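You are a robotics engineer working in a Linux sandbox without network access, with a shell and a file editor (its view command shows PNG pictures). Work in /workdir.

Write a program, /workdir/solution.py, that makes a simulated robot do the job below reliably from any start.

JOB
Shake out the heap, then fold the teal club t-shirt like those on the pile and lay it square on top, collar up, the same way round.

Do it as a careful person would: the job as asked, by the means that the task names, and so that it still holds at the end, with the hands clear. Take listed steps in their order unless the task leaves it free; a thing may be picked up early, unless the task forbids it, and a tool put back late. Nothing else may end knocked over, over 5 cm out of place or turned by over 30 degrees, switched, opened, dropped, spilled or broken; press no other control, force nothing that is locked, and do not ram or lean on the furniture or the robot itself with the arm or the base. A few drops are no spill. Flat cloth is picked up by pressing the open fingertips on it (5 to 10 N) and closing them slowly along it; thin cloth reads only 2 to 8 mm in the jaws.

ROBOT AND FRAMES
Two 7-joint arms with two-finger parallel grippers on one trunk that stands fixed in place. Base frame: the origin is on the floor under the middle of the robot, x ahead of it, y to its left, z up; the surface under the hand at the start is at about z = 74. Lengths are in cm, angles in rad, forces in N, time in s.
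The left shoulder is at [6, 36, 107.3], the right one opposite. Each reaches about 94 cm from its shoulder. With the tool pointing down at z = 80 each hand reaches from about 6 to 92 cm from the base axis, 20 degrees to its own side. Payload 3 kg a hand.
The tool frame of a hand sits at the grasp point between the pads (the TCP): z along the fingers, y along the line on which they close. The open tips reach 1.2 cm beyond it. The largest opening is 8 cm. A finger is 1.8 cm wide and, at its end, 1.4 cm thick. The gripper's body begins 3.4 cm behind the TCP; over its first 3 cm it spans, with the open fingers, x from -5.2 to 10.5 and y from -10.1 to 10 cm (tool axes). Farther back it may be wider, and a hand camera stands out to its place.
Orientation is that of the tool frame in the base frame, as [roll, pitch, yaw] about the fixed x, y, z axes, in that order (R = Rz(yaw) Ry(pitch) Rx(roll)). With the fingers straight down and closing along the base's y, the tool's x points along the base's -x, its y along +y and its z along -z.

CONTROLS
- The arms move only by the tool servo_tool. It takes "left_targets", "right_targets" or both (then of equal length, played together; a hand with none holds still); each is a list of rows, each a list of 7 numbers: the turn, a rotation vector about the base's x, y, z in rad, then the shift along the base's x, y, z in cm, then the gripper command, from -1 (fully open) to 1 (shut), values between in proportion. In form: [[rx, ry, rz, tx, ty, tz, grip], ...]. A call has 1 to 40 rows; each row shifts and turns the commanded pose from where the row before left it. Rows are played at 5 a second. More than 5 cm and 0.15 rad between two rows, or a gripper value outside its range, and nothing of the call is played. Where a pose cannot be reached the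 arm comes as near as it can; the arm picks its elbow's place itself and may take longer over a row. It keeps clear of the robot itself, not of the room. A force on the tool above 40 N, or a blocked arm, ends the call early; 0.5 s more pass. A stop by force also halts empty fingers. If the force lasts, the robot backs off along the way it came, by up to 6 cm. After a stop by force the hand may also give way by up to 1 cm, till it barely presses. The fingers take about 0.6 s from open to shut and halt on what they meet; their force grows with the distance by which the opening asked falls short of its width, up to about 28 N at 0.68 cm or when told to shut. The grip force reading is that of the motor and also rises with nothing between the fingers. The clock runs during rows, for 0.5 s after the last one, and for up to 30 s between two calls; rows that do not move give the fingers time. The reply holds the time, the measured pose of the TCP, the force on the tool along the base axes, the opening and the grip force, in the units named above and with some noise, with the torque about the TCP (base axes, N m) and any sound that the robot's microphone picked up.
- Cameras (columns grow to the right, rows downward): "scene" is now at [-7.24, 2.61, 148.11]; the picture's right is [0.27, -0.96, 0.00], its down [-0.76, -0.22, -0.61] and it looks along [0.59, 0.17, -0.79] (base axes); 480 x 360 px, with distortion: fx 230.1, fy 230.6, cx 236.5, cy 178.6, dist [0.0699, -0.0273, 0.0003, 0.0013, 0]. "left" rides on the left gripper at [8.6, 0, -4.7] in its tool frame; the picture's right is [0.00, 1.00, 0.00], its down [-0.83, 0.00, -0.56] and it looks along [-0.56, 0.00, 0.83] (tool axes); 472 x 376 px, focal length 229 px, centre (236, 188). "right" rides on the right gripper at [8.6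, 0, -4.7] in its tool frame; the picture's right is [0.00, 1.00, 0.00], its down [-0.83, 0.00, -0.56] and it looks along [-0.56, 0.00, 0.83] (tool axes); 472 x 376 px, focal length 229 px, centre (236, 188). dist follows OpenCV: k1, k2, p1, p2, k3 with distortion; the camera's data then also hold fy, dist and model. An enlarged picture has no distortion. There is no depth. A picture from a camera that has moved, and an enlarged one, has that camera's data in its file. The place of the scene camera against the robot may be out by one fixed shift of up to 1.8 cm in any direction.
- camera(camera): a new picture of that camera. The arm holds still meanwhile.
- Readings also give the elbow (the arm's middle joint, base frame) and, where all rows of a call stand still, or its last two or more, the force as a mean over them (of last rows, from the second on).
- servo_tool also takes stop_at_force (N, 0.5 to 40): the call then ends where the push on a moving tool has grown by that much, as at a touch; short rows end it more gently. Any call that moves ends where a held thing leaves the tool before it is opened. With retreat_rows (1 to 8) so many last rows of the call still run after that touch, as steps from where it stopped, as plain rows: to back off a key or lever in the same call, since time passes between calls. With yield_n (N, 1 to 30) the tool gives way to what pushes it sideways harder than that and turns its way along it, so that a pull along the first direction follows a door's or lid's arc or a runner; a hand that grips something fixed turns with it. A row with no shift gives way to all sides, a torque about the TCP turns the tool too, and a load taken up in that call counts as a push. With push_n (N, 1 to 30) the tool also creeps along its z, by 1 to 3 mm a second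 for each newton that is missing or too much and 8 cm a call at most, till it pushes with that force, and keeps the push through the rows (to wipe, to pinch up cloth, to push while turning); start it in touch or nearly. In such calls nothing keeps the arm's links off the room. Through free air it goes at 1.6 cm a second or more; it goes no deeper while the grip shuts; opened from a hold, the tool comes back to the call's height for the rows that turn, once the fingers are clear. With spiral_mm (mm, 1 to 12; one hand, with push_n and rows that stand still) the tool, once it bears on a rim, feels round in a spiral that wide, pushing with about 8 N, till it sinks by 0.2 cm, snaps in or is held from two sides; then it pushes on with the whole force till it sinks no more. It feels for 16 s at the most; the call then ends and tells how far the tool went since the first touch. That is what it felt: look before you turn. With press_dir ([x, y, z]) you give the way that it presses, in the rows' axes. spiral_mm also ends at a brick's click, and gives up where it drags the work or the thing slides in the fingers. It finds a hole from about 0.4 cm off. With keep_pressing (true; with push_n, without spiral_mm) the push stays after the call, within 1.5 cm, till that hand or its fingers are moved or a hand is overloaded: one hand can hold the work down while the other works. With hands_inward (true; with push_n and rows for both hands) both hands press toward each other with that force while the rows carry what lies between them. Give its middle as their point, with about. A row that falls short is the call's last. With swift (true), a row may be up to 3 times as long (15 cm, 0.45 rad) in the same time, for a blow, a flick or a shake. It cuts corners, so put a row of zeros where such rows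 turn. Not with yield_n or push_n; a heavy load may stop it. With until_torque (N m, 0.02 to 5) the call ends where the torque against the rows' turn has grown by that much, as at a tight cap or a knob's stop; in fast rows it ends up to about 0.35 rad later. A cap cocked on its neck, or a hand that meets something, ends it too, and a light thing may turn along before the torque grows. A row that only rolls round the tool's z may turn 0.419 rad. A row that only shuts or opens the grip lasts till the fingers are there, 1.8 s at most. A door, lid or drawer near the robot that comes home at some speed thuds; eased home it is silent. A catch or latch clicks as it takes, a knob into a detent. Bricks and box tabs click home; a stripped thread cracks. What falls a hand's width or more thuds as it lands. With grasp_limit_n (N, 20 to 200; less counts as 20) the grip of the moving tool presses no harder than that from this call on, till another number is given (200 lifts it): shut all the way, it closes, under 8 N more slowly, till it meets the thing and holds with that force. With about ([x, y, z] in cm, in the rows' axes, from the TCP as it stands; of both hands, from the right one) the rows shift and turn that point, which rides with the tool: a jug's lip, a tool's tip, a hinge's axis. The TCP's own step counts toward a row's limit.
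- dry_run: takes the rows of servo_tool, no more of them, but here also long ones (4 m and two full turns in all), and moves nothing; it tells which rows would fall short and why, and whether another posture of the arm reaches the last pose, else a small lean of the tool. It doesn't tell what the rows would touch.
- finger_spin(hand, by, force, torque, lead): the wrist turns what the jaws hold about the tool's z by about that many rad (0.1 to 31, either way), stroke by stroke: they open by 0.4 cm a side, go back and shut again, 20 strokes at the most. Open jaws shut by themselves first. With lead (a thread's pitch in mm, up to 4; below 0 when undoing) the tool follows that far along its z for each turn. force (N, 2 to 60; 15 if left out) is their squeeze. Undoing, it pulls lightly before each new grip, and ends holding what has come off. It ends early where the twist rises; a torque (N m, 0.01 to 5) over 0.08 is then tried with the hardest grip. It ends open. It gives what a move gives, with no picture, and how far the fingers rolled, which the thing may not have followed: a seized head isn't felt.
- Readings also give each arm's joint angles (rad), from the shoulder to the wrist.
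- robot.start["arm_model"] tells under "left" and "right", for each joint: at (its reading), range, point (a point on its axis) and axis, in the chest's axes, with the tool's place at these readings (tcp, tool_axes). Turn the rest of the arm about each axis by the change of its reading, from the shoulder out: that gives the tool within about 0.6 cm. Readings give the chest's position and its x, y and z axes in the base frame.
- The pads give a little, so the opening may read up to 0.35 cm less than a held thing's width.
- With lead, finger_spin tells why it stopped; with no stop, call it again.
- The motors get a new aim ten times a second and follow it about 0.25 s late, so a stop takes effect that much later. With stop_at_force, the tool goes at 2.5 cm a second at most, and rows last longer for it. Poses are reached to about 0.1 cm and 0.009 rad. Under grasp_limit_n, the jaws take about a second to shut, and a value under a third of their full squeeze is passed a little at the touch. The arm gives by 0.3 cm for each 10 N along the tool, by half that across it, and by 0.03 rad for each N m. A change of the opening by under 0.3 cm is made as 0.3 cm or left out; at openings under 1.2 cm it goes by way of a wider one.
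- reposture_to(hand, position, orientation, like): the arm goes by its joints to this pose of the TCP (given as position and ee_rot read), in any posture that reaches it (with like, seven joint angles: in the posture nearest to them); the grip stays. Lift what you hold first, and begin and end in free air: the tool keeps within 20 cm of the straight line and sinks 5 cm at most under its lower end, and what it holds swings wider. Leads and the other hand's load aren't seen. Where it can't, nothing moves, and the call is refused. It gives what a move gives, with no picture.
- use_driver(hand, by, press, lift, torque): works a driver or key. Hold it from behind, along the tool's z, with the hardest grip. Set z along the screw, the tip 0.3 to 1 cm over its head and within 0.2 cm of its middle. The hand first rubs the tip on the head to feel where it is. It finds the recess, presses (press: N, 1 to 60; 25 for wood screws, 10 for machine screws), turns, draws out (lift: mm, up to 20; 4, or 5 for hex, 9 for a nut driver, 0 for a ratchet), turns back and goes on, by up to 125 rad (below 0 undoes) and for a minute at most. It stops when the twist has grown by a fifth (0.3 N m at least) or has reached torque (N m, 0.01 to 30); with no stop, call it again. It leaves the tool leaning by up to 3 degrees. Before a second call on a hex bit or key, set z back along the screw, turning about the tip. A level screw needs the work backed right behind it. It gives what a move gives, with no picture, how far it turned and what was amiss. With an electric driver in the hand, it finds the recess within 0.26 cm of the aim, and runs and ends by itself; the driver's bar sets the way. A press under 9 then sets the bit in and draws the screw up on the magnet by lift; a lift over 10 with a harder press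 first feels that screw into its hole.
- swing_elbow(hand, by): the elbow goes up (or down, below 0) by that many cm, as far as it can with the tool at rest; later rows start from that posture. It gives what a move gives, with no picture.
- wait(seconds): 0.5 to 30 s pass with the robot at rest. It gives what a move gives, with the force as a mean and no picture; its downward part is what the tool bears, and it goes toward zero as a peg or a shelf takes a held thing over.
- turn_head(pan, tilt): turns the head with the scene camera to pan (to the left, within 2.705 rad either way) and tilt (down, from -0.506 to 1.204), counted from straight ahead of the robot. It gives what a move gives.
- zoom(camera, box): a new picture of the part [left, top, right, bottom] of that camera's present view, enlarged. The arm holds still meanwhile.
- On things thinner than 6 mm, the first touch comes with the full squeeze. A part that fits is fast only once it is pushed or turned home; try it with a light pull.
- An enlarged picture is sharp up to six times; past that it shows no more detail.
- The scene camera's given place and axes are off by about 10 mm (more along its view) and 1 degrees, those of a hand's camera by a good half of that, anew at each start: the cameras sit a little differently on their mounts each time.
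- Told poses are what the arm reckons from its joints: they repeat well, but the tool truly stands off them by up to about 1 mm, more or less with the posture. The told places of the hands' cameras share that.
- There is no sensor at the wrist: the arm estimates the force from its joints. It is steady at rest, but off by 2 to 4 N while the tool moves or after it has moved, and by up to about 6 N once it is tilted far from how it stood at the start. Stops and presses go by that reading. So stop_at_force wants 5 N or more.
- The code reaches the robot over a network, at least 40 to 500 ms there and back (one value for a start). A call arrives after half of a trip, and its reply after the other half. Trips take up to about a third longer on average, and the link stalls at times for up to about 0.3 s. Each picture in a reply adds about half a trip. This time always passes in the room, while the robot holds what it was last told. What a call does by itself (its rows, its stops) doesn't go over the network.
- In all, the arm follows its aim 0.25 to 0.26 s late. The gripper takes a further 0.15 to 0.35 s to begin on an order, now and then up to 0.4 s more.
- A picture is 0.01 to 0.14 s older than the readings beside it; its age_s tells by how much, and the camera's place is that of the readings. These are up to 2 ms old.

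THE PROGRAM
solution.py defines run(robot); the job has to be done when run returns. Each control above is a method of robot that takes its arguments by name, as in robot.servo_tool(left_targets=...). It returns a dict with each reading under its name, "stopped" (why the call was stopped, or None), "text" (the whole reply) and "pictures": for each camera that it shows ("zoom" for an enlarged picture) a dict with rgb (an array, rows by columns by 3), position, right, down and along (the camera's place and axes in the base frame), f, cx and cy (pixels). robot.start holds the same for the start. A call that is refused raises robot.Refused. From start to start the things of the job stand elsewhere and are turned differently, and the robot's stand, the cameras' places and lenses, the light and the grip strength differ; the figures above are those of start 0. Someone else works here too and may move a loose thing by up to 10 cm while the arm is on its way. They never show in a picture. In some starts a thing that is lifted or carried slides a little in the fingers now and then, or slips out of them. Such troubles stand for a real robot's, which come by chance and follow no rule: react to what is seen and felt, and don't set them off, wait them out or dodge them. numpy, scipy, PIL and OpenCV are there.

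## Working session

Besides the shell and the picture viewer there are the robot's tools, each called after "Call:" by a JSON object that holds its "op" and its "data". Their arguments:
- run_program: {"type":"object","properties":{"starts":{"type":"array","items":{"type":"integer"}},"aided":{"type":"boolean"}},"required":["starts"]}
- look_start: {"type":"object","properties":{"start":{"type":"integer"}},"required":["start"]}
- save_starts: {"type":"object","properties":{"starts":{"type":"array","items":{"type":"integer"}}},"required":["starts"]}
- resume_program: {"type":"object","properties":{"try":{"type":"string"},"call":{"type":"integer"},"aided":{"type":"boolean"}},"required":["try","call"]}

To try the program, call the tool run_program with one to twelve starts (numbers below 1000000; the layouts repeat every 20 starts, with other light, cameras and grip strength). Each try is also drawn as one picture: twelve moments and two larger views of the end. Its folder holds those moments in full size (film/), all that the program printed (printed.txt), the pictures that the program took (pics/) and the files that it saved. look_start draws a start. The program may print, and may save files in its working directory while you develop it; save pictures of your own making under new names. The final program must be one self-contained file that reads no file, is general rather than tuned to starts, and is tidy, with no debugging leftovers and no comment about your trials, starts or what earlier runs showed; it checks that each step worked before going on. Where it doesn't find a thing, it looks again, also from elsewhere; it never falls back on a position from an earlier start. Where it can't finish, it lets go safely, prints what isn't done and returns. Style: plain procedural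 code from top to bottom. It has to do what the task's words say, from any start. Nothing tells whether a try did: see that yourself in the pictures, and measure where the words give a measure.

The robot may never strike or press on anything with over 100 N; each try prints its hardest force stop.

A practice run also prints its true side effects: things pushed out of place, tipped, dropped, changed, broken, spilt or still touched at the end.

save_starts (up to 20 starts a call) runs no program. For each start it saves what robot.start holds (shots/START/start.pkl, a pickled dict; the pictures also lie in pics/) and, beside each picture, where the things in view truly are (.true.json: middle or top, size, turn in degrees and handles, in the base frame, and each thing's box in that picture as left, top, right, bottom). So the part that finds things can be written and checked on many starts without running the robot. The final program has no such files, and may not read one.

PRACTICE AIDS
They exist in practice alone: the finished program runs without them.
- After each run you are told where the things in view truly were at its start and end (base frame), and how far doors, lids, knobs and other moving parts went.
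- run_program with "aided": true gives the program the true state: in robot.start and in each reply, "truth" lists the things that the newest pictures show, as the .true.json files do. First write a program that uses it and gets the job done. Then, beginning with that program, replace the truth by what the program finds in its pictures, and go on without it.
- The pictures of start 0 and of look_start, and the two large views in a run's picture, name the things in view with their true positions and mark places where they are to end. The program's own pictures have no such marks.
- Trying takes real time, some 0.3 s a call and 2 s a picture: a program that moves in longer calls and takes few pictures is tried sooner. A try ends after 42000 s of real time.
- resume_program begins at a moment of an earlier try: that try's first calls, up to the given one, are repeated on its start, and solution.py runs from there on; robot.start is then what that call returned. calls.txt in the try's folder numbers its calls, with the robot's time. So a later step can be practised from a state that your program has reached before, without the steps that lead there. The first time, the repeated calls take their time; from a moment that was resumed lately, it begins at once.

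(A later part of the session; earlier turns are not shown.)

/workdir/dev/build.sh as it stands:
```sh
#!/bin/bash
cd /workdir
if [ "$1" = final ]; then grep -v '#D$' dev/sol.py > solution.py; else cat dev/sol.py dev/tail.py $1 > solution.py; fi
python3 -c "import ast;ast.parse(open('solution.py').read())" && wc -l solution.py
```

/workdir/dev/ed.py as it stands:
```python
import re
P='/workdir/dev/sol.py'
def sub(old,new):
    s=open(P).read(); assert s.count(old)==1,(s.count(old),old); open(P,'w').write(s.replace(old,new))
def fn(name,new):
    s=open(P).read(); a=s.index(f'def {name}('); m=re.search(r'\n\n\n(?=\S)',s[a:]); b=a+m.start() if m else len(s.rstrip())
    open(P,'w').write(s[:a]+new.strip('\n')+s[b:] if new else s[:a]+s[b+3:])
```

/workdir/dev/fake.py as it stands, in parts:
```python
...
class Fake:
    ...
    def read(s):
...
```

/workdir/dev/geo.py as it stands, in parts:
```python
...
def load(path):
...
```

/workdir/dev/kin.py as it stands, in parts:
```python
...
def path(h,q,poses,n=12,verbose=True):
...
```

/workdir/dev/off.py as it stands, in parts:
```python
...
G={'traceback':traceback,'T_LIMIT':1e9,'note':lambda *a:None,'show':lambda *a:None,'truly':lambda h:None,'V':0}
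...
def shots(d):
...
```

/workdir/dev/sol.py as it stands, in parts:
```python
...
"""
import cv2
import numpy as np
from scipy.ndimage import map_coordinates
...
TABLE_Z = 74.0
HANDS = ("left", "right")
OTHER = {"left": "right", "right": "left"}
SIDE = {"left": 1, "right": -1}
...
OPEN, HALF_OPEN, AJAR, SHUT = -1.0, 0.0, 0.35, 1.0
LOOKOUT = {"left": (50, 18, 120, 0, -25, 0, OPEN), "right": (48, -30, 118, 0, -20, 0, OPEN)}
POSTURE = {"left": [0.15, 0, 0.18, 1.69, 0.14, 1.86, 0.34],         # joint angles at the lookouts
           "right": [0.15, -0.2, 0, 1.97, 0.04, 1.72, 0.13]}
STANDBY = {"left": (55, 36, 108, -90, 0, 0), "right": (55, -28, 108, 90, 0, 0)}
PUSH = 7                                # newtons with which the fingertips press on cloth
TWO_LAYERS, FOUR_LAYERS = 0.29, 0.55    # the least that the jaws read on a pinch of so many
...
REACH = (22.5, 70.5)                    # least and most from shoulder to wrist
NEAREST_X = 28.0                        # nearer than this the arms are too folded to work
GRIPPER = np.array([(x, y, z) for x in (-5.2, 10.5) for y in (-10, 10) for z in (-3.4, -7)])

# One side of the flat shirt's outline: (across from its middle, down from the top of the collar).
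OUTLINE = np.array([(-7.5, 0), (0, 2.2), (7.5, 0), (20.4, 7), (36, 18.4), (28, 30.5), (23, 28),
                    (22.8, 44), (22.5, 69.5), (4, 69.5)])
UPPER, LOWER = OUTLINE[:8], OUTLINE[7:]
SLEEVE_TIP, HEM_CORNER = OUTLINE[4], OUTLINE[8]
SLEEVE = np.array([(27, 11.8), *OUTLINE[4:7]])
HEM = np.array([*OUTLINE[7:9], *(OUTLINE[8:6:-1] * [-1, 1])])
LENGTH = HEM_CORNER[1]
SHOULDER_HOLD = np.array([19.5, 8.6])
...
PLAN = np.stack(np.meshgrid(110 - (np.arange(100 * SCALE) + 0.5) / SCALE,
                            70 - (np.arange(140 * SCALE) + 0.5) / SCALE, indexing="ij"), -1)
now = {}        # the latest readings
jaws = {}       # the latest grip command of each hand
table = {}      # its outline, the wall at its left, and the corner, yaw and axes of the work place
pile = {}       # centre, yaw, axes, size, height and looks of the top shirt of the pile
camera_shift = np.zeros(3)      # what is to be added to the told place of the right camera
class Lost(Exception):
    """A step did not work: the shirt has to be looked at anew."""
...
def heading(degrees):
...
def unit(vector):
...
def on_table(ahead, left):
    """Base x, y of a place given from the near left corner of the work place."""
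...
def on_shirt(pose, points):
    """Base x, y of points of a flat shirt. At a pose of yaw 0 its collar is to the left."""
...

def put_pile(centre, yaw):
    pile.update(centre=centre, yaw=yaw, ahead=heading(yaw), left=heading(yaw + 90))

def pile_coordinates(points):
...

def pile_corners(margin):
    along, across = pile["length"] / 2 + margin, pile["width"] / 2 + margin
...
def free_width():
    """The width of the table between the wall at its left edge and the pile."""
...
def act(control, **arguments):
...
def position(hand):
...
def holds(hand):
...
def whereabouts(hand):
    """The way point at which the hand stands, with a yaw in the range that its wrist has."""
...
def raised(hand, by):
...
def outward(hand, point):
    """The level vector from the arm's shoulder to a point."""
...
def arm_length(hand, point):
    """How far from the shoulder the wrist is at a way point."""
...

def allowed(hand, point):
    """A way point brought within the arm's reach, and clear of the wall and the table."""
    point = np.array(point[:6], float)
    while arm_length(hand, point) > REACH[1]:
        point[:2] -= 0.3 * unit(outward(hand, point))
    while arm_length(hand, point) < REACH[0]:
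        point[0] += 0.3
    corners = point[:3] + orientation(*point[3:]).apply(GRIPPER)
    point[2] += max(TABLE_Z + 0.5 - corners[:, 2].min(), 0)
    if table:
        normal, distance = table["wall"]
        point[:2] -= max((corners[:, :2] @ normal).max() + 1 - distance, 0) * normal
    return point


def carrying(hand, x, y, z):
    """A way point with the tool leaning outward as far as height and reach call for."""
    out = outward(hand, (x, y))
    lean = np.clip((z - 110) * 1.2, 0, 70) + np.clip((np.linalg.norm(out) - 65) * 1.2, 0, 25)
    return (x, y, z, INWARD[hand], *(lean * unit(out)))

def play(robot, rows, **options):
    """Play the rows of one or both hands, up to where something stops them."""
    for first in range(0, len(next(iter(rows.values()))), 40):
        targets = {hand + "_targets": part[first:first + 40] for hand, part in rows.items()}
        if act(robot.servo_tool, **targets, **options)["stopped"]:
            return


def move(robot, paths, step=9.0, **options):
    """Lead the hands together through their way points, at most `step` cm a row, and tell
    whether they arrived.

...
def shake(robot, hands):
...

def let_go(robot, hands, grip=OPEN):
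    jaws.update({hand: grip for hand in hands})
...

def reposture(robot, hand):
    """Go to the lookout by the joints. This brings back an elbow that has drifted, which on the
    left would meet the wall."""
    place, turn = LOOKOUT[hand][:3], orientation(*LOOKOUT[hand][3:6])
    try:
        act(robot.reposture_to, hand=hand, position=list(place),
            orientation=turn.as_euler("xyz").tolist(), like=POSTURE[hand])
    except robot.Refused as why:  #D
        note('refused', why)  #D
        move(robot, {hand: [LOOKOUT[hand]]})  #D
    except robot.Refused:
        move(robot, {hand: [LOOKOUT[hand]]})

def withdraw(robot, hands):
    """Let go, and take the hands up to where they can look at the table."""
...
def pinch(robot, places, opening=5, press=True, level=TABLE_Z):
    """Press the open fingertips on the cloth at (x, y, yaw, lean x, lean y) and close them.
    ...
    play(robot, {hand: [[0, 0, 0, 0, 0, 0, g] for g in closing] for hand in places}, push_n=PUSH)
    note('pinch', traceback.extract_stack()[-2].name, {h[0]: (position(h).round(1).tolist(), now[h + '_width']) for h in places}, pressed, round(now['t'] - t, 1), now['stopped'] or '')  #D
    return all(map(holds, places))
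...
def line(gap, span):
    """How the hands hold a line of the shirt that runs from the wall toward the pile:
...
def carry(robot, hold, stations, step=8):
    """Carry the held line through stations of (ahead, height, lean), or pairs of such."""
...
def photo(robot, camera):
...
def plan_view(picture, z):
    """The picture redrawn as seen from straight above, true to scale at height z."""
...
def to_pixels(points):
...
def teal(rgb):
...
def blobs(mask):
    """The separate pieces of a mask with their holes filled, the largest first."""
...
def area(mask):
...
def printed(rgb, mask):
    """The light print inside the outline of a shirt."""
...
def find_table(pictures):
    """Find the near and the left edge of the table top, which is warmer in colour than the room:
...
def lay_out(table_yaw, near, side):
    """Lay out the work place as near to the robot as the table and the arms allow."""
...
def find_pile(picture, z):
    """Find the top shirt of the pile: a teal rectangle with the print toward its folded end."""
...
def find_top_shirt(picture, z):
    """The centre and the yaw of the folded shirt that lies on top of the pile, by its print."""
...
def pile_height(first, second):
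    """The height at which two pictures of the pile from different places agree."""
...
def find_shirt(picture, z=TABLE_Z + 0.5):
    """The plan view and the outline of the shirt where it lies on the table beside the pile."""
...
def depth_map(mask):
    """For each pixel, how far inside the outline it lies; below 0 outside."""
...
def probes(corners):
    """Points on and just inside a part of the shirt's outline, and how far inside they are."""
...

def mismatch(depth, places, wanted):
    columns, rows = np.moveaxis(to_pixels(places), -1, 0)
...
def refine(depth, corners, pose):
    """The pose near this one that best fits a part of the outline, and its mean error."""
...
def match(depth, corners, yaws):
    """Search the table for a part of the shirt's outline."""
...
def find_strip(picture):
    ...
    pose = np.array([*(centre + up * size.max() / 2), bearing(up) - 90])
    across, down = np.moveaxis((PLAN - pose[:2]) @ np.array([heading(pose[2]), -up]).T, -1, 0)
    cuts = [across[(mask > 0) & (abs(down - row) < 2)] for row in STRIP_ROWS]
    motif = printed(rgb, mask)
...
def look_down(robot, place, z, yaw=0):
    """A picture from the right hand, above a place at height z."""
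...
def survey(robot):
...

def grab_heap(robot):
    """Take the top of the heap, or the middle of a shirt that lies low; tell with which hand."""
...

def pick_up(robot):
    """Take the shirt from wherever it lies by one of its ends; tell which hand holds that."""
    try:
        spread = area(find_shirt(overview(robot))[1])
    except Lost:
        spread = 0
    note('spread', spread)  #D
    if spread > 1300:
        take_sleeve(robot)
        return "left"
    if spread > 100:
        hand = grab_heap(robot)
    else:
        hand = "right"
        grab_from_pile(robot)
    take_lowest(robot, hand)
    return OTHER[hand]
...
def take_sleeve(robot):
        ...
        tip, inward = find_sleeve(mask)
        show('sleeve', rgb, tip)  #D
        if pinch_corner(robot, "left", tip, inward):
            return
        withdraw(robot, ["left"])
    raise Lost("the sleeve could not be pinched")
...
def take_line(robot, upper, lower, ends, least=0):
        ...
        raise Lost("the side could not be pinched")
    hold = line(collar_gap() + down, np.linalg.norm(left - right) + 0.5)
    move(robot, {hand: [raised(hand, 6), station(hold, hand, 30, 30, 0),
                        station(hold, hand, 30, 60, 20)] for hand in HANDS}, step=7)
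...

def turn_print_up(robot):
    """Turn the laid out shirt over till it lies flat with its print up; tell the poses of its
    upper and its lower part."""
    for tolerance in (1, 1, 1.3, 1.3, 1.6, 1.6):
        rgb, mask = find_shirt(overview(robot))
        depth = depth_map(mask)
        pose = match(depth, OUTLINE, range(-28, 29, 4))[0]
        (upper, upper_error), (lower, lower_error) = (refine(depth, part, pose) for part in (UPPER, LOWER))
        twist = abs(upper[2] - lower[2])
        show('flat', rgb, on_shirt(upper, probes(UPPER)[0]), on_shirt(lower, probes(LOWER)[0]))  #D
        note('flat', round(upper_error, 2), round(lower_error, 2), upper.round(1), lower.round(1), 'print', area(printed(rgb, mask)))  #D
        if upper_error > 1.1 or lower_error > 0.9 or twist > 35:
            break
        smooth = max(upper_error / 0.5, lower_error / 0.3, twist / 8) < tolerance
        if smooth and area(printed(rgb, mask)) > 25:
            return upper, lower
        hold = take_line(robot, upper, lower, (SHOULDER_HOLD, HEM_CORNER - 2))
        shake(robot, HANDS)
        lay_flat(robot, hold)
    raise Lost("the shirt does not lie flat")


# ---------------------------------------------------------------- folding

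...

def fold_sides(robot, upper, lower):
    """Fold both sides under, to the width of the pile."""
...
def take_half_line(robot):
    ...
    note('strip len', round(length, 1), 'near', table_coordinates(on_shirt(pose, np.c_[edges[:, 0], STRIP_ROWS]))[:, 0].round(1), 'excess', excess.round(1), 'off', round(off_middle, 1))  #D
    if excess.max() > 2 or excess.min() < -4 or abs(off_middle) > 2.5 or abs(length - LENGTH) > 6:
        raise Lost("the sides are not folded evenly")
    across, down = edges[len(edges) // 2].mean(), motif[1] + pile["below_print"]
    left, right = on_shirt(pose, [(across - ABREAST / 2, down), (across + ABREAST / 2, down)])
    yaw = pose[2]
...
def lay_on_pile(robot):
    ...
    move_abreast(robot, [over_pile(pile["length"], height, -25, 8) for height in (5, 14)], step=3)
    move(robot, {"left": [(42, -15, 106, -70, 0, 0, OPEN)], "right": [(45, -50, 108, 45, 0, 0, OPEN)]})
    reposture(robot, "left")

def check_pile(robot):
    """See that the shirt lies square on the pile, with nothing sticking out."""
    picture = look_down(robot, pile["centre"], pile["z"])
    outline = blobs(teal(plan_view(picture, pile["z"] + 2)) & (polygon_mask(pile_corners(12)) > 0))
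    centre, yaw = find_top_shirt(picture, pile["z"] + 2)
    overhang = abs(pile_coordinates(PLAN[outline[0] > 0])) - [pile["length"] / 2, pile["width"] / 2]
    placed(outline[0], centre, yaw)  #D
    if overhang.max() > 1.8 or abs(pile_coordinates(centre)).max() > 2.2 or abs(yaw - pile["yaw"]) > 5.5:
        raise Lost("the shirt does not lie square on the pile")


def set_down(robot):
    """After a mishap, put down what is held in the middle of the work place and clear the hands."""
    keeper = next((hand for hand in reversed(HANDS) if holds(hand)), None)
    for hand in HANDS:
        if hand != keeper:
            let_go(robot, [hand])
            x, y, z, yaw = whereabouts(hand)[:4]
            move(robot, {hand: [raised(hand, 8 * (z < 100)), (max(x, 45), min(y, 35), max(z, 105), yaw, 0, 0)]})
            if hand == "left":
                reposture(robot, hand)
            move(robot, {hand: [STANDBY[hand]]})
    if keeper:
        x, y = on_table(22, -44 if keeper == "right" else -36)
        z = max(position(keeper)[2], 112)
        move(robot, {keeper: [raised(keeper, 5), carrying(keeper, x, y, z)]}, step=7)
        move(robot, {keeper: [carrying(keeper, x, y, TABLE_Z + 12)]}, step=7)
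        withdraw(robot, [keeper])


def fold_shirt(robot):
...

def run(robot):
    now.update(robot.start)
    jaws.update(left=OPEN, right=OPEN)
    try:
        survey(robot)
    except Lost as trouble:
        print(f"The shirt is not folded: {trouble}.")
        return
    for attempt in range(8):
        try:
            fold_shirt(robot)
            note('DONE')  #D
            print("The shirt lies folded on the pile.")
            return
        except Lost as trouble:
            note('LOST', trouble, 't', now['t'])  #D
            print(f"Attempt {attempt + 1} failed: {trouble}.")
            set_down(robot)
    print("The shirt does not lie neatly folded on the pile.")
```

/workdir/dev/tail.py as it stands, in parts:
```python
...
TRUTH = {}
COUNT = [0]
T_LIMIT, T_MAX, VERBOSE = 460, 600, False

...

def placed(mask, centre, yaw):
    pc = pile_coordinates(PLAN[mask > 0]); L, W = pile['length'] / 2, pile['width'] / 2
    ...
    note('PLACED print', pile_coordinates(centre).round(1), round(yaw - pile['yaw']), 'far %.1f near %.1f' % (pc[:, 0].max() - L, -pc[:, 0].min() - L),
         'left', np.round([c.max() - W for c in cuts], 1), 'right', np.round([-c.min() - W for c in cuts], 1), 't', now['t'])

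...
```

```bash
cd /workdir; cat > /tmp/e1.py <<'E'
import sys; sys.path.insert(0,'/workdir/dev')
from ed import *
sub('''HEM = np.array([*OUTLINE[7:9], *(OUTLINE[8:6:-1] * [-1, 1])])
''','')
sub('''NEAREST_X = 28.0 ''','''ATTEMPTS, PATIENCE = 10, 1300           # no attempt is begun after so many, or so many seconds
NEAREST_X = 28.0 ''')
sub('''def put_pile(centre, yaw):''','''def shirt_coordinates(pose, points):
    return (points - pose[:2]) @ np.array([heading(pose[2]), heading(pose[2] - 90)]).T


def put_pile(centre, yaw):''')
sub('''def pile_corners(margin):''','''def beyond_pile(points):
    """How far outside the edges of the pile the points lie."""
    return (abs(pile_coordinates(points)) - [pile["length"] / 2, pile["width"] / 2]).max(-1)


def pile_corners(margin):''')
fn('allowed','''
def allowed(hand, point):
    """A way point brought within the arm's reach, and clear of the wall, the table and the pile."""
    point = np.array(point[:6], float)
    while arm_length(hand, point) > REACH[1]:
        point[:2] -= 0.3 * unit(outward(hand, point))
    while arm_length(hand, point) < REACH[0]:
        point[0] += 0.3
    corners = point[:3] + orientation(*point[3:]).apply(GRIPPER)
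    rise = max(TABLE_Z + 0.5 - corners[:, 2].min(), 0)
    if pile:
        parts = np.vstack([corners, point[:3] - [0, 0, 1.2]])
        rise = (pile["z"] + 1.6 - parts[beyond_pile(parts[:, :2]) < 2, 2]).max(initial=rise)
    point[2] += rise
    if table:
        normal, distance = table["wall"]
        point[:2] -= max((corners[:, :2] @ normal).max() + 1 - distance, 0) * normal
    return point
''')
fn('play','''
def play(robot, rows, **options):
    """Play the rows of one or both hands, up to where something stops them."""
    for first in range(0, len(next(iter(rows.values()))), 40):
        targets = {hand + "_targets": part[first:first + 40] for hand, part in rows.items()}
        stopped = act(robot.servo_tool, **targets, **options)["stopped"]
        if stopped and "blocked" in stopped:
            raise Lost("an arm was blocked")
        if stopped:
            return
''')
sub('''def let_go(robot, hands, grip=OPEN):''','''def set_grip(robot, hands, grip):''')
s=open(P).read().replace('let_go(','set_grip('); open(P,'w').write(s)
fn('reposture','''
def reposture(robot, hand):
    """Go to the lookout by the joints. This brings back an elbow that has drifted, which on the
    left would meet the wall."""
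    place, turn = LOOKOUT[hand][:3], orientation(*LOOKOUT[hand][3:6])
    try:
        act(robot.reposture_to, hand=hand, position=list(place),
            orientation=turn.as_euler("xyz").tolist(), like=POSTURE[hand])
    except robot.Refused:
        note('refused')  #D
        move(robot, {hand: [LOOKOUT[hand]]})
''')
sub('''    note('pinch', traceback''','''    if now["stopped"]:
        set_grip(robot, places, SHUT)
    note('pinch', traceback''')
sub('''    across, down = np.moveaxis((PLAN - pose[:2]) @ np.array([heading(pose[2]), -up]).T, -1, 0)
''','''    across, down = np.moveaxis(shirt_coordinates(pose, PLAN), -1, 0)
''')
fn('grab_heap','''
def grab_middle(robot, heights):
    """Close the jaws on the middle of the shirt at these heights in turn, till they hold it;
    tell with which hand."""
    for height in heights:
        rgb, mask = find_shirt(overview(robot), TABLE_Z + 0.8 * height)
        x, y = PLAN.reshape(-1, 2)[(depth_map(mask) - 0.1 * abs(PLAN[..., 1] - 5)).argmax()]
        show('heap', rgb, (x, y))  #D
        hand = "right" if y < 14 and np.linalg.norm(outward("right", (x, y))) < 72 else "left"
        yaw = -60 * SIDE[hand]
        move(robot, {OTHER[hand]: [STANDBY[OTHER[hand]]],
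                     hand: [(x, y - 15 * (hand == "right"), 105, yaw, 0, 0, OPEN)]})
        if height:
            down = (x, y, TABLE_Z + height, yaw, 0, 0)
            move(robot, {hand: [(x, y, 96, yaw, 0, 0), down, down] + [(*down, SHUT)] * 5})
        else:
            pinch(robot, {hand: (x, y, yaw, 0, 0)}, opening=7)
        if holds(hand):
            return hand
        withdraw(robot, [hand])
    raise Lost("the shirt could not be gripped")
''')
fn('pick_up','''
def pick_up(robot):
    """Take the shirt from wherever it lies by one of its ends; tell which hand holds that."""
    try:
        spread = area(find_shirt(overview(robot))[1])
    except Lost:
        spread = 0
    note('spread', spread)  #D
    if spread > 100:
        hand = grab_middle(robot, (7, 4, 0, 0, 0) if spread < 1100 else (0, 0, 0))
    else:
        hand = "right"
        grab_from_pile(robot)
    take_lowest(robot, hand)
    return OTHER[hand]
''')
sub('''        show('sleeve', rgb, tip)  #D
''','''        show('sleeve', rgb, tip)  #D
        if tip[1] < 0:
            move(robot, {"right": [ASIDE]})
''')
sub('''PUSH = 7 ''','''ASIDE = (45, -50, 108, 45, 0, 0, OPEN)   # where the right hand makes room for the left
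PUSH = 7 ''')
sub('''"right": [(45, -50, 108, 45, 0, 0, OPEN)]})''','''"right": [ASIDE]})''')
sub('''    hold = line(collar_gap() + down, np.linalg.norm(left - right) + 0.5)
''','''    unwrinkled = ends[1][1] - down - 1.2
    hold = line(collar_gap() + down, max(np.linalg.norm(left - right) + 0.5, unwrinkled))
''')
fn('turn_print_up','''
def turn_print_up(robot):
    """Turn the laid out shirt over till it lies flat with its print up; tell the poses of its
    upper and its lower part, and the place of the print."""
    for tolerance in (1, 1.5, 1.5, 1.5):
        rgb, mask = find_shirt(overview(robot))
        depth, motif = depth_map(mask), printed(rgb, mask)
        pose = match(depth, OUTLINE, range(-28, 29, 4))[0]
        (upper, upper_error), (lower, lower_error) = (refine(depth, part, pose) for part in (UPPER, LOWER))
        twist = abs(upper[2] - lower[2])
        show('flat', rgb, on_shirt(upper, probes(UPPER)[0]), on_shirt(lower, probes(LOWER)[0]))  #D
        note('flat', round(upper_error, 2), round(lower_error, 2), upper.round(1), lower.round(1), 'print', area(motif))  #D
        if upper_error > 1.1 or lower_error > 1.1 or twist > 35:
            break
        if max(upper_error / 0.7, lower_error / 0.3, twist / 8) < tolerance and area(motif) > 25:
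            return upper, lower, PLAN[motif].mean(0)
        insets = HEM_CORNER - np.arange(2, 7, 0.5)[:, None]
        on_cloth = look_up(depth, on_shirt(lower, insets)) > 1.6
        hold = take_line(robot, upper, lower, (SHOULDER_HOLD, insets[on_cloth.argmax()]))
        shake(robot, HANDS)
        lay_flat(robot, hold)
    raise Lost("the shirt does not lie flat")
''')
fn('mismatch','''
def look_up(depth, places):
    columns, rows = np.moveaxis(to_pixels(places), -1, 0)
    return map_coordinates(depth, [rows, columns], order=1, mode="nearest")


def mismatch(depth, places, wanted):
    return np.minimum(abs(look_up(depth, places) - wanted), 3).mean(-1)
''')
fn('fold_sides','''
def fold_sides(robot, upper, lower, motif):
    """Fold both sides under, to the width of the pile. Where the front has crept to the far side,
    the fold follows it along the shoulder."""
    creep = np.clip(shirt_coordinates(upper, motif)[0] - 1.5, 0, 3)
    note('creep', creep)  #D
    half = pile["width"] / 2
    ends = (half + 0.2 + creep, 6.2 + creep / 2), (half - 1, LENGTH - 2)
    lay_folded(robot, take_line(robot, upper, lower, ends, TWO_LAYERS))
''')
sub('if excess.max() > 2 or','if excess.max() > 1 or')
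sub('motif[1] + pile["below_print"]\n','motif[1] + pile["below_print"] + 0.4\n')
fn('check_pile','''
def check_pile(robot):
    """See that the shirt lies square on the pile, no wider than that, with nothing sticking out."""
    picture = look_down(robot, pile["centre"], pile["z"])
    centre, yaw = find_top_shirt(picture, pile["z"] + 2)
    mask = blobs(teal(plan_view(picture, pile["z"] + 2)) & (beyond_pile(PLAN) < 12))[0]
    ahead, left = pile_coordinates(PLAN[mask > 0]).T
    rows = np.arange(3 - pile["length"] / 2, pile["length"] / 2 - 5)
    cuts = [left[abs(ahead - row) < 0.5] for row in rows]
    sides = np.array([(cut.max(initial=0), -cut.min(initial=0)) for cut in cuts])
    bulge = sides - np.polyval(np.polyfit(rows, sides, 1), rows[:, None])
    placed(mask, centre, yaw, bulge.max(), sides.sum(1).max() - pile["width"])  #D
    if abs(pile_coordinates(centre)).max() > 2.2 or abs(yaw - pile["yaw"]) > 5.5:
        raise Lost("the shirt does not lie square on the pile")
    if beyond_pile(PLAN[mask > 0]).max() > 1.9 or bulge.max() > 1.3:
        raise Lost("the shirt sticks out from the pile")
    if sides.sum(1).max() > pile["width"] + 2.3:
        raise Lost("the shirt is wider than the pile")
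''')
fn('set_down','''
def set_down(robot):
    """After a mishap, part the hands, and put down what is held in the middle of the work place."""
    keeper = next((hand for hand in reversed(HANDS) if holds(hand)), None)
    set_grip(robot, [hand for hand in HANDS if hand != keeper], OPEN)
    paths = {}
    for hand in HANDS:
        x, y, z, yaw = whereabouts(hand)[:4]
        y = np.clip(y, 10, 35) if hand == "left" else np.clip(y, -40, -15)
        paths[hand] = [raised(hand, 8 * (z < 100)), (np.clip(x, 45, 60), y, np.clip(z, 110, 125), yaw, 0, 0)]
    move(robot, paths, step=5)
    reposture(robot, "left")
    if keeper:
        y = 8 + 5 * SIDE[keeper]
        move(robot, {OTHER[keeper]: [STANDBY[OTHER[keeper]]]})
        move(robot, {keeper: [carrying(keeper, 52, y, z) for z in (115, TABLE_Z + 12)]}, step=7)
        withdraw(robot, [keeper])
    withdraw(robot, ["right"])
''')
fn('run','''
def run(robot):
    now.update(robot.start)
    jaws.update(left=OPEN, right=OPEN)
    try:
        survey(robot)
    except Lost as trouble:
        print(f"The shirt is not folded: {trouble}.")
        return
    for attempt in range(ATTEMPTS):
        try:
            fold_shirt(robot)
            note('DONE')  #D
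            print("The shirt lies folded on the pile.")
            return
        except Lost as trouble:
            note('LOST', trouble, 't', now['t'])  #D
            print(f"Attempt {attempt + 1} failed: {trouble}.")
        set_down(robot)
        if now["t"] > PATIENCE:
            break
    print("The shirt does not lie neatly folded on the pile.")
''')
E
python3 /tmp/e1.py; grep -n "^\[.*camera" runs/023_start8/log.txt | head -2; grep -n "set_grip" dev/sol.py
```

```text
5:[2] camera survey/photo rows 0 real 1 t None 
7:[3] camera survey/photo rows 0 real 1 t None 
245:def set_grip(robot, hands, grip):
265:        set_grip(robot, hands, HALF_OPEN)
296:        set_grip(robot, places, SHUT)
305:            set_grip(robot, HANDS, 1 - opening / 4)
908:    set_grip(robot, HANDS, AJAR)
982:    set_grip(robot, HANDS, AJAR)
1010:    set_grip(robot, [hand for hand in HANDS if hand != keeper], OPEN)
```

```bash
cd /workdir; cat > /tmp/e2.py <<'E'
import sys; sys.path.insert(0,'/workdir/dev')
from ed import *
sub('import cv2\n','from contextlib import suppress\n\nimport cv2\n')
sub('''    move(robot, paths, step=5)
    reposture(robot, "left")
''','''    with suppress(Lost):
        move(robot, paths, step=5)
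    reposture(robot, "left")
''')
fn('survey','''
def measure_pile(robot, place):
    """Look for the pile from above a place, and measure it; tell whether that worked."""
    z = TABLE_Z + 4
    if not find_pile(look_down(robot, place, z + 3), z):
        return False
    aside, turned, above = (look_down(robot, pile["centre"] + [0, offset], z, yaw)
                            for offset, yaw in ((18, 0), (0, 180), (0, 0)))
    z = pile_height(aside, above)
    if not find_pile(above, z):
        return False
    # With the hand turned round, the camera errs the opposite way.
    shift = (find_top_shirt(turned, z)[0] - pile["centre"]) / 2
    if np.linalg.norm(shift) > 2.2:
        return False
    camera_shift[:2] = shift
    put_pile(pile["centre"] + shift, pile["yaw"])
    return True


def survey(robot):
    """Measure the table and the pile with the hand cameras."""
    move(robot, {hand: [LOOKOUT[hand]] for hand in HANDS})
    lay_out(*find_table([photo(robot, hand) for hand in HANDS]))
    places = [(46, -32), (50, -50), (50, -12), (66, -32)] * 2
    if not any(measure_pile(robot, place) for place in places):
        raise Lost("the pile was not found")
    note('pile', {k: np.round(v, 1).tolist() for k, v in pile.items() if k not in ('ahead', 'left', 'looks')}, 'free', round(free_width(), 1))  #D
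    pickle.dump((table, pile, camera_shift), open('state.pkl', 'wb'))  #D
    act(robot.turn_head, pan=0.1, tilt=0.5)
''')
fn('run','''
def run(robot):
    now.update(robot.start)
    jaws.update(left=OPEN, right=OPEN)
    try:
        survey(robot)
    except Lost as trouble:
        print(f"The shirt is not folded: {trouble}.")
        return
    for attempt in range(ATTEMPTS):
        try:
            fold_shirt(robot)
            note('DONE')  #D
            print("The shirt lies folded on the pile.")
            return
        except (Lost, robot.Refused) as trouble:
            note('LOST', trouble, 't', now['t'])  #D
            print(f"Attempt {attempt + 1} failed: {trouble}.")
        with suppress(Lost):
            set_down(robot)
        if now["t"] > PATIENCE:
            break
    set_grip(robot, HANDS, OPEN)
    print("The shirt does not lie neatly folded on the pile.")
''')
s=open('/workdir/dev/tail.py').read()
s=s.replace("def placed(mask, centre, yaw):","def placed(mask, centre, yaw, bulge, wide):").replace("1), 't', now['t'])","1), 'bulge %.1f wide %.1f' % (bulge, wide), 't', now['t'])\n    if TRUTH: note('truth', TRUTH['teal club t-shirt'])")
s=s.replace("460, 600, False","900, 1000, False")
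open('/workdir/dev/tail.py','w').write(s)
E
python3 /tmp/e2.py; cat > dev/x_arm.py <<'E'

def job(robot):
    global holds, pinch_layers
    now.update(robot.start)
    jaws.update(left=OPEN, right=OPEN)
    survey(robot)
    # creep test
    move(robot, {"right": [(75, -10, 100, 90, 0, 0), (75, -10, 80.2, 90, 0, 0)]})
    play(robot, {"right": [[0, 0, 0, 0, 0, 0, OPEN]] * 4}, push_n=PUSH)
    print('creep', position('right'), file=sys.__stdout__)
    set_down(robot)
    move(robot, {"left": [(33, 36, 112, 0, 0, 0)], "right": [(50, -5, 114, 0, -20, 0)]})
    look_down(robot, on_table(19, -collar_gap() - LENGTH / 2 - 6), TABLE_Z + 4)
    set_down(robot)
    move(robot, {"left": [(55, 30, 110, 90, 0, 0)]})
    hold = line(collar_gap() + 8.6, 62)
    real = holds; holds = lambda h: True
    carry(robot, hold, [(36, 64, 35), (62, 62, 55), (30, 31, 10), (0.5, 4.5, -22)])
    print('end', position('right'), beyond_pile(position('right')[:2]), file=sys.__stdout__)
    holds = real
    set_down(robot)
    move(robot, {"left": [(55, 10, 115, -90, 0, 0)], "right": [(55, -25, 115, 90, 0, 0)]})
    move_abreast(robot, [((58, -10), pile["z"] + 41, 40, 20, 30), over_pile(8, 41, 30, 30), over_pile(-4, 40, 40, 30)], 4)
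    set_down(robot)
    move(robot, {"left": [(55, 10, 115, -90, 0, 0)], "right": [(55, -25, 115, 90, 0, 0)]})
    move_abreast(robot, [((58, -10), pile["z"] + 41, 40, 20, 30), (np.array([53, 6]), TABLE_Z + 36, 70, 25, 24), (np.array([48, 17]), TABLE_Z + 22, 88, 20, 10)], 4)
    set_down(robot)
    for hand in HANDS:
        move(robot, {hand: [carrying(hand, 55, 10 * SIDE[hand], 112), carrying(hand, *((55, 3) if hand == "left" else (47, 15)), 161)], OTHER[hand]: [STANDBY[OTHER[hand]]]})
        set_down(robot)
E
dev/build.sh dev/x_arm.py; python3 dev/lint.py
```

```text
1185 solution.py
unused local hook {'a'}
unused local job {'h'}
unused globals {'hook', 'rel'}
```

Call:
{"op": "run_program", "data": {"starts": [9,16,3], "aided": true}}

```text
start 9: the program ran to its end; ended at 48 s after 27 calls; force stops 1, the hardest at 97 N; side effects: club pile is still touched; picture: runs/024_start9/film.png
truly, at the start (base frame, cm): teal club t-shirt middle [48.5, -0.2, 78.4], its own corners (two of the hem, then the upper outer ends) [[57.9, -0.5, 74.3], [47.2, -1.9, 74.2], [57.9, 11.3, 75.2], [54.6, -6.9, 74.1]], the middle of its top edge [38.0, 4.2, 74.4], 12% lying open; folded club t-shirt middle [44.4, -34.1, 76.9], turned -95.0 degrees; folded club t-shirt middle [45.0, -34.4, 74.9], turned -96.0 degrees; yellow cloth middle [70.6, -47.2, 76.6], its own corners [[68.4, -47.0, 74.1], [72.8, -57.8, 75.6], [77.9, -39.7, 76.0], [74.0, -33.7, 74.2]], 21% lying open
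truly, at the end (base frame, cm): teal club t-shirt middle [48.5, -0.2, 78.4], its own corners (two of the hem, then the upper outer ends) [[57.9, -0.5, 74.3], [47.2, -1.9, 74.2], [57.9, 11.3, 75.2], [54.6, -6.9, 74.1]], the middle of its top edge [38.0, 4.2, 74.4], 12% lying open; folded club t-shirt middle [44.0, -34.1, 76.8], turned -95.0 degrees; folded club t-shirt middle [45.0, -34.4, 74.9], turned -96.0 degrees
creep [74.99 -9.9  79.69]
calls 27 sim 47.5 real 62

start 16: the program ran to its end; ended at 120 s after 53 calls; force stops 0; side effects: none; picture: runs/024_start16/film.png
truly, at the start (base frame, cm): teal club t-shirt middle [46.2, 7.0, 78.4], its own corners (two of the hem, then the upper outer ends) [[36.9, 6.4, 74.3], [47.3, 8.8, 74.2], [37.9, -5.3, 75.2], [39.5, 13.1, 74.1]], the middle of its top edge [57.1, 3.6, 74.4], 12% lying open; folded club t-shirt middle [46.8, -38.9, 76.9], turned -91.0 degrees; folded club t-shirt middle [47.7, -39.4, 74.9], turned -92.0 degrees
truly, at the end (base frame, cm): teal club t-shirt middle [46.2, 7.0, 78.4], its own corners (two of the hem, then the upper outer ends) [[36.9, 6.4, 74.3], [47.3, 8.8, 74.2], [37.9, -5.3, 75.2], [39.5, 13.1, 74.1]], the middle of its top edge [57.1, 3.6, 74.4], 12% lying open; folded club t-shirt middle [46.8, -38.9, 76.9], turned -91.0 degrees; folded club t-shirt middle [47.7, -39.4, 74.9], turned -92.0 degrees
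creep [ 74.99 -10.    78.96]
end [ 28.4  -23.04  78.51] 2.209999999999999
calls 53 sim 120.4 real 144

start 3: the program ran to its end; ended at 113 s after 53 calls; force stops 0; side effects: none; picture: runs/024_start3/film.png
truly, at the start (base frame, cm): teal club t-shirt middle [43.0, 15.6, 78.4], its own corners (two of the hem, then the upper outer ends) [[33.8, 13.8, 74.3], [43.8, 17.5, 74.2], [36.3, 2.3, 75.2], [35.5, 20.7, 74.1]], the middle of its top edge [54.2, 13.6, 74.4], 12% lying open; folded club t-shirt middle [49.4, -29.4, 76.9], turned -81.0 degrees; yellow cloth middle [77.2, -29.7, 76.6], its own corners [[75.0, -30.0, 74.1], [81.6, -39.5, 75.6], [82.6, -20.8, 76.0], [77.4, -15.8, 74.2]], 21% lying open; folded club t-shirt middle [50.1, -29.6, 74.9], turned -83.0 degrees
truly, at the end (base frame, cm): teal club t-shirt middle [43.0, 15.6, 78.4], its own corners (two of the hem, then the upper outer ends) [[33.8, 13.8, 74.3], [43.8, 17.5, 74.2], [36.3, 2.3, 75.2], [35.5, 20.7, 74.1]], the middle of its top edge [54.2, 13.6, 74.4], 12% lying open; folded club t-shirt middle [49.4, -29.4, 76.9], turned -81.0 degrees; folded club t-shirt middle [50.1, -29.6, 74.9], turned -83.0 degrees
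creep [ 75.02 -10.02  79.28]
end [ 29.26 -11.93  78.53] 6.6003952953013005
calls 53 sim 112.6 real 151
```

```bash
cd /workdir; grep -v TRUE runs/024_start9/log.txt | tail -22 | cut -c1-220; grep -h "SHORT\|refused\|stopped" runs/024_start*/log.txt | cut -c1-200;  grep -v TRUE runs/024_start16/log.txt | sed -n '/^\[13\]/,/^\[15\]/p' | cut -c1-200; for s in 16 3; do grep "^     l" runs/024_start$s/log.txt | sed -E 's/.*elb \[ *([-0-9.]+) +([-0-9.]+).*/\2/' | tr '\n' ' '; echo; done
```

```text
     r [ 52.3 -14.8 114.9] w 8.0 F [-1.5, -1.5, 0.5] elb [  8. -33. 140.] q [ 0.11 -0.17  0.3   2.05  0.05  1.25  0.39]
[25] servo_tool set_down/withdraw rows 5 real 3 t 39.4 
     l [ 50.  18. 120.] w 8.0 F [1.6, -0.9, 0.3] elb [ 14.  33. 139.] q [0.17 0.01 0.16 1.69 0.14 1.86 0.33]
     r [ 48.  -30.1 118. ] w 8.0 F [-0.1, -1.9, 1.7] elb [  8. -35. 140.] q [-0.   -0.2   0.11  1.96  0.06  1.72  0.1 ]
[26] servo_tool  rows 7 real 3 t 41.6 
     l [ 55.   30.1 109.9] w 8.0 F [0.5, -1.7, 1.7] elb [  8.  35. 140.] q [ 0.   -0.19  0.11  2.2   0.03  1.12  1.68]
     r [ 48.  -30.1 118. ] w 8.0 F [0.2, -2.2, 1.7] elb [  8. -35. 140.] q [-0.   -0.2   0.11  1.96  0.06  1.72  0.1 ]
[27] servo_tool carry rows 23 real 8 t 47.5 stopped in row 23 (right hand): the force on the tool passed its limit at 97 N (the readings are from after the stop); the commanded pose is now the measured one
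     l [36.5 42.2 79.6] w 8.0 F [-0.4, 1.0, 0.0] elb [ 19.  38. 137.] q [-0.1   0.15 -0.08  2.75 -0.09  0.6   1.36]
     r [ 29.9 -19.6  80.8] w 8.0 F [0.7, -1.9, 2.7] elb [ 15. -31. 138.] q [ 0.3   0.08  0.28  2.8   0.03  0.66 -0.91]
  # SHORT {'l': ([37.0, 42.0, 80.0], [35.0, 42.0, 78.0]), 'r': ([30.0, -20.0, 81.0], [29.0, -19.0, 80.0])} stopped in row 23 (right hand): the force on the tool passed its limit at 97 N (the readings are from after the s
  # solution.py", line 1152, in run
    job(Spy(robot))
    ~~~^^^^^^^^^^^^
  File "solution.py", line 1173, in job
    carry(robot, hold, [(36, 64, 35), (62, 62, 55), (30, 31, 10), (0.5, 4.5, -22)])
    ~~~~~^^^^^^^^^^^^^^^^^^^^^^^^^^^^^^^^^^^^^^^^^^^^^^^^^^^^^^^^^^^^^^^^^^^^^^^^^^
  File "solution.py", line 334, in carry
    raise Lost("the arms were held up")
<run_path>.Lost: the arms were held up

  # calls 27 sim 47.5 real 62
[27] servo_tool carry rows 23 real 8 t 47.5 stopped in row 23 (right hand): the force on the tool passed its limit at 97 N (the readings are from after the stop); the commanded pose is now the measure
  # SHORT {'l': ([37.0, 42.0, 80.0], [35.0, 42.0, 78.0]), 'r': ([30.0, -20.0, 81.0], [29.0, -19.0, 80.0])} stopped in row 23 (right hand): the force on the tool passed its limit at 97 N (the readings 
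[13] servo_tool  rows 10 real 3 t 16.9 
     l [ 50.   18.1 120. ] w 8.0 F [2.1, -1.9, -2.1] elb [ 14.  33. 139.] q [0.16 0.01 0.17 1.69 0.14 1.86 0.33]
     r [ 75.  -10.   80.2] w 8.0 F [0.5, 0.3, -1.2] elb [ 35. -26. 119.] q [ 0.33  0.94  0.04  1.34 -0.04  0.87 -1.19]
[14] servo_tool  rows 4 real 2 t 18.4 
     l [ 50.   18.1 120. ] w 8.0 F [2.0, -1.8, -1.8] elb [ 14.  33. 139.] q [0.15 0.01 0.17 1.69 0.14 1.86 0.33]
     r [ 75. -10.  79.] w 8.0 F [-0.7, 0.6, -1.5] elb [ 35. -26. 119.] q [ 0.33  0.96  0.04  1.33 -0.04  0.85 -1.18]
[15] servo_tool set_down/set_grip rows 1 real 2 t 20.0 
33. 33. 33. 33. 33. 33. 33. 33. 35. 33. 33. 37. 37. 37. 37. 33. 33. 35. 37. 37. 35. 33. 33. 32. 17. 17. 33. 33. 33. 32. 30. 30. 33. 33. 33. 32. 32. 32. 33. 33. 37. 37. 36. 33. 33. 
33. 33. 33. 33. 33. 33. 33. 33. 33. 33. 33. 33. 33. 33. 34. 33. 33. 35. 41. 41. 36. 33. 33. 32. 25. 25. 32. 33. 33. 32. 28. 28. 32. 33. 33. 32. 32. 32. 33. 33. 36. 36. 36. 33. 33. 
```

```bash
cd /workdir; cat > /tmp/e3.py <<'E'
import sys; sys.path.insert(0,'/workdir/dev')
from ed import *
sub('''    corners = point[:3] + orientation(*point[3:]).apply(GRIPPER)
''','''    corners, tips = (point[:3] + orientation(*point[3:]).apply(part) for part in (GRIPPER, OPEN_TIPS))
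''')
sub('np.vstack([corners, point[:3] - [0, 0, 1.2]])','np.vstack([corners, tips])')
sub('''for z in (-3.4, -7)])
''','''for z in (-3.4, -7)])
OPEN_TIPS = np.array([(0, -5.4, 1.2), (0, 5.4, 1.2)])
''')
sub('if y < 14 and','if y < 19 and')
E
python3 /tmp/e3.py; dev/build.sh dev/x_arm.py; python3 - <<'E'
import json,glob
for s in range(20):
    T={}
    for f in glob.glob(f'/workdir/shots/{s}/pics/*.true.json'):
        for t in json.load(open(f))['things']:
            if t['name'] not in T or t['centre'][2]>T[t['name']]['centre'][2]: T[t['name']]=t
    print(s,[(k[:4],v['centre'][:2]) for k,v in sorted(T.items())])
E
```

```text
1186 solution.py
0 [('fold', [51.4, -33.0]), ('teal', [47.5, 8.2]), ('yell', [79.0, -33.2])]
1 [('fold', [44.1, -32.3]), ('teal', [42.7, 11.7])]
2 [('fold', [51.0, -31.9]), ('teal', [47.2, 9.4]), ('yell', [78.6, -32.1])]
3 [('fold', [49.4, -29.4]), ('teal', [43.0, 15.6]), ('yell', [77.2, -29.7])]
4 [('fold', [47.8, -32.8]), ('teal', [45.2, 11.9])]
5 [('fold', [47.5, -34.3]), ('teal', [46.7, 7.0]), ('yell', [75.1, -36.6])]
6 [('fold', [48.5, -34.4]), ('teal', [45.0, 8.8])]
7 [('fold', [45.7, -34.2]), ('teal', [44.9, 6.1]), ('yell', [73.8, -37.1])]
8 [('fold', [45.8, -35.2]), ('teal', [50.7, 5.9]), ('yell', [72.7, -41.2])]
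9 [('fold', [44.4, -34.1]), ('teal', [48.5, -0.2]), ('yell', [70.6, -47.2])]
10 [('fold', [42.5, -40.0]), ('teal', [45.0, 5.9]), ('yell', [69.6, -45.3])]
11 [('fold', [47.3, -32.8]), ('teal', [45.5, 6.9]), ('yell', [75.0, -35.9])]
12 [('fold', [48.0, -33.5]), ('teal', [45.8, 9.4]), ('yell', [75.8, -33.1])]
13 [('fold', [46.1, -38.5]), ('teal', [45.5, 7.4]), ('yell', [73.5, -42.0])]
14 [('fold', [47.5, -32.5]), ('teal', [45.8, 8.8]), ('yell', [75.1, -34.1])]
15 [('teal', [45.0, 9.5])]
16 [('fold', [46.8, -38.9]), ('teal', [46.2, 7.0])]
17 [('fold', [46.3, -32.8]), ('teal', [44.6, 8.6])]
18 [('fold', [46.0, -37.0]), ('teal', [47.1, 4.3]), ('yell', [73.4, -40.5])]
19 [('fold', [45.0, -36.8]), ('teal', [45.7, 4.6]), ('yell', [72.4, -40.1])]
```

Call:
{"op": "run_program", "data": {"starts": [9,29,5], "aided": true}}

```text
start 9: the program ran to its end; ended at 118 s after 53 calls; force stops 0; side effects: none; picture: runs/025_start9/film.png
truly, at the start (base frame, cm): teal club t-shirt middle [48.5, -0.2, 78.4], its own corners (two of the hem, then the upper outer ends) [[57.9, -0.5, 74.3], [47.2, -1.9, 74.2], [57.9, 11.3, 75.2], [54.6, -6.9, 74.1]], the middle of its top edge [38.0, 4.2, 74.4], 12% lying open; folded club t-shirt middle [44.4, -34.1, 76.9], turned -95.0 degrees; folded club t-shirt middle [45.0, -34.4, 74.9], turned -96.0 degrees; yellow cloth middle [70.6, -47.2, 76.6], its own corners [[68.4, -47.0, 74.1], [72.8, -57.8, 75.6], [77.9, -39.7, 76.0], [74.0, -33.7, 74.2]], 21% lying open
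truly, at the end (base frame, cm): teal club t-shirt middle [48.5, -0.2, 78.4], its own corners (two of the hem, then the upper outer ends) [[57.9, -0.5, 74.3], [47.2, -1.9, 74.2], [57.9, 11.3, 75.2], [54.6, -6.9, 74.1]], the middle of its top edge [38.0, 4.2, 74.4], 12% lying open; folded club t-shirt middle [44.4, -34.1, 76.9], turned -95.0 degrees; folded club t-shirt middle [45.0, -34.4, 74.9], turned -96.0 degrees
creep [74.99 -9.92 79.67]
end [ 28.64 -19.26  81.34] 0.17085594276269056
calls 53 sim 117.9 real 110

start 29: the program ran to its end; ended at 112 s after 53 calls; force stops 0; side effects: none; picture: runs/025_start29/film.png
truly, at the start (base frame, cm): teal club t-shirt middle [48.5, -0.2, 78.4], its own corners (two of the hem, then the upper outer ends) [[57.9, -0.5, 74.3], [47.2, -1.9, 74.2], [57.9, 11.3, 75.2], [54.6, -6.9, 74.1]], the middle of its top edge [38.0, 4.2, 74.4], 12% lying open; folded club t-shirt middle [44.4, -34.1, 76.9], turned -95.0 degrees; folded club t-shirt middle [45.0, -34.4, 74.9], turned -96.0 degrees; yellow cloth middle [70.6, -47.2, 76.6], its own corners [[68.4, -47.0, 74.1], [72.8, -57.8, 75.6], [77.9, -39.7, 76.0], [74.0, -33.7, 74.2]], 21% lying open
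truly, at the end (base frame, cm): teal club t-shirt middle [48.5, -0.2, 78.4], its own corners (two of the hem, then the upper outer ends) [[57.9, -0.5, 74.3], [47.2, -1.9, 74.2], [57.9, 11.3, 75.2], [54.6, -6.9, 74.1]], the middle of its top edge [38.0, 4.2, 74.4], 12% lying open; folded club t-shirt middle [44.4, -34.1, 76.9], turned -95.0 degrees; folded club t-shirt middle [45.0, -34.4, 74.9], turned -96.0 degrees
creep [75.05 -9.89 79.18]
end [ 28.59 -19.66  82.53] -0.39895478732216283
calls 53 sim 111.8 real 110

start 5: the program ran to its end; ended at 118 s after 53 calls; force stops 0; side effects: none; picture: runs/025_start5/film.png
truly, at the start (base frame, cm): teal club t-shirt middle [46.7, 7.0, 78.4], its own corners (two of the hem, then the upper outer ends) [[56.0, 8.0, 74.3], [45.7, 5.2, 74.2], [54.4, 19.7, 75.2], [53.7, 1.2, 74.1]], the middle of its top edge [35.7, 9.9, 74.4], 12% lying open; folded club t-shirt middle [47.5, -34.3, 76.9], turned -88.0 degrees; folded club t-shirt middle [48.4, -34.7, 74.9], turned -90.0 degrees; yellow cloth middle [75.1, -36.6, 76.6], its own corners [[72.8, -36.6, 74.1], [78.6, -46.7, 75.6], [81.2, -28.1, 76.0], [76.5, -22.7, 74.2]], 21% lying open
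truly, at the end (base frame, cm): teal club t-shirt middle [46.7, 7.0, 78.4], its own corners (two of the hem, then the upper outer ends) [[56.0, 8.0, 74.3], [45.7, 5.2, 74.2], [54.4, 19.7, 75.2], [53.7, 1.2, 74.1]], the middle of its top edge [35.7, 9.9, 74.4], 12% lying open; folded club t-shirt middle [47.5, -34.3, 76.9], turned -88.0 degrees; folded club t-shirt middle [48.4, -34.7, 74.9], turned -90.0 degrees
creep [75.   -9.98 79.37]
end [ 28.56 -18.02  78.49] 3.0845622084049964
calls 53 sim 117.9 real 117
```

```bash
cd /workdir; sed -i 's/900, 1000, False/650, 800, False/' dev/tail.py; dev/build.sh; python3 dev/lint.py; cp dev/sol.py dev/sol_026.py; cat > dev/t_chk.py <<'E'
from off import *
G['placed']=lambda m,c,y,b,w: print('  bulge %.1f wide %.1f'%(b,w))
for d in sorted(glob.glob('runs/023_start*')):
    for n,who,f,T in shots(d):
        p=geo.load(f)
        if 'check_pile' in who:
            p['position']=p['position']+G['camera_shift']; G['look_down']=lambda *a:p; print(d,end='')
            try: G['check_pile'](None)
            except G['Lost'] as e: print('    ',e)
        if 'turn_print_up' in who and d.endswith(('t1','t16')):
            G['overview']=lambda r:p
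            def tl(r,u,l,ends,least=0): print('   line',ends); raise G['Lost']('x')
            G['take_line']=tl
            try: G['fold_sides'](None,*G['turn_print_up'](None))
            except G['Lost'] as e: pass
E
python3 dev/t_chk.py
```

```text
1156 solution.py
unused local hook {'a'}
unused globals {'rel', 'hook'}
   line (array([19.5,  8.6]), array([17.5, 64.5]))
   line (array([19.5,  8.6]), array([19., 66.]))
   line (array([19.5,  8.6]), array([20.5, 67.5]))
   line ((np.float64(13.92471809387207), np.float64(6.2)), (np.float64(12.72471809387207), np.float64(67.5)))
runs/023_start1  bulge 0.5 wide 0.6
runs/023_start10  bulge 0.3 wide 3.1
     the shirt is wider than the pile
runs/023_start12  bulge 0.4 wide 1.3
     the shirt sticks out from the pile
runs/023_start12  bulge 0.4 wide 1.3
runs/023_start14  bulge 0.5 wide 1.4
runs/023_start15  bulge 0.4 wide 0.5
   line (array([19.5,  8.6]), array([20., 67.]))
   line (array([19.5,  8.6]), array([20., 67.]))
   line (array([19.5,  8.6]), array([20.5, 67.5]))
   line (array([19.5,  8.6]), array([20.5, 67.5]))
   line ((np.float64(15.962971434376009), np.float64(7.143985717188004)), (np.float64(12.875), np.float64(67.5)))
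runs/023_start2  bulge 0.2 wide 1.0
runs/023_start4  bulge 0.3 wide 0.9
runs/023_start8  bulge 0.3 wide 0.9
```

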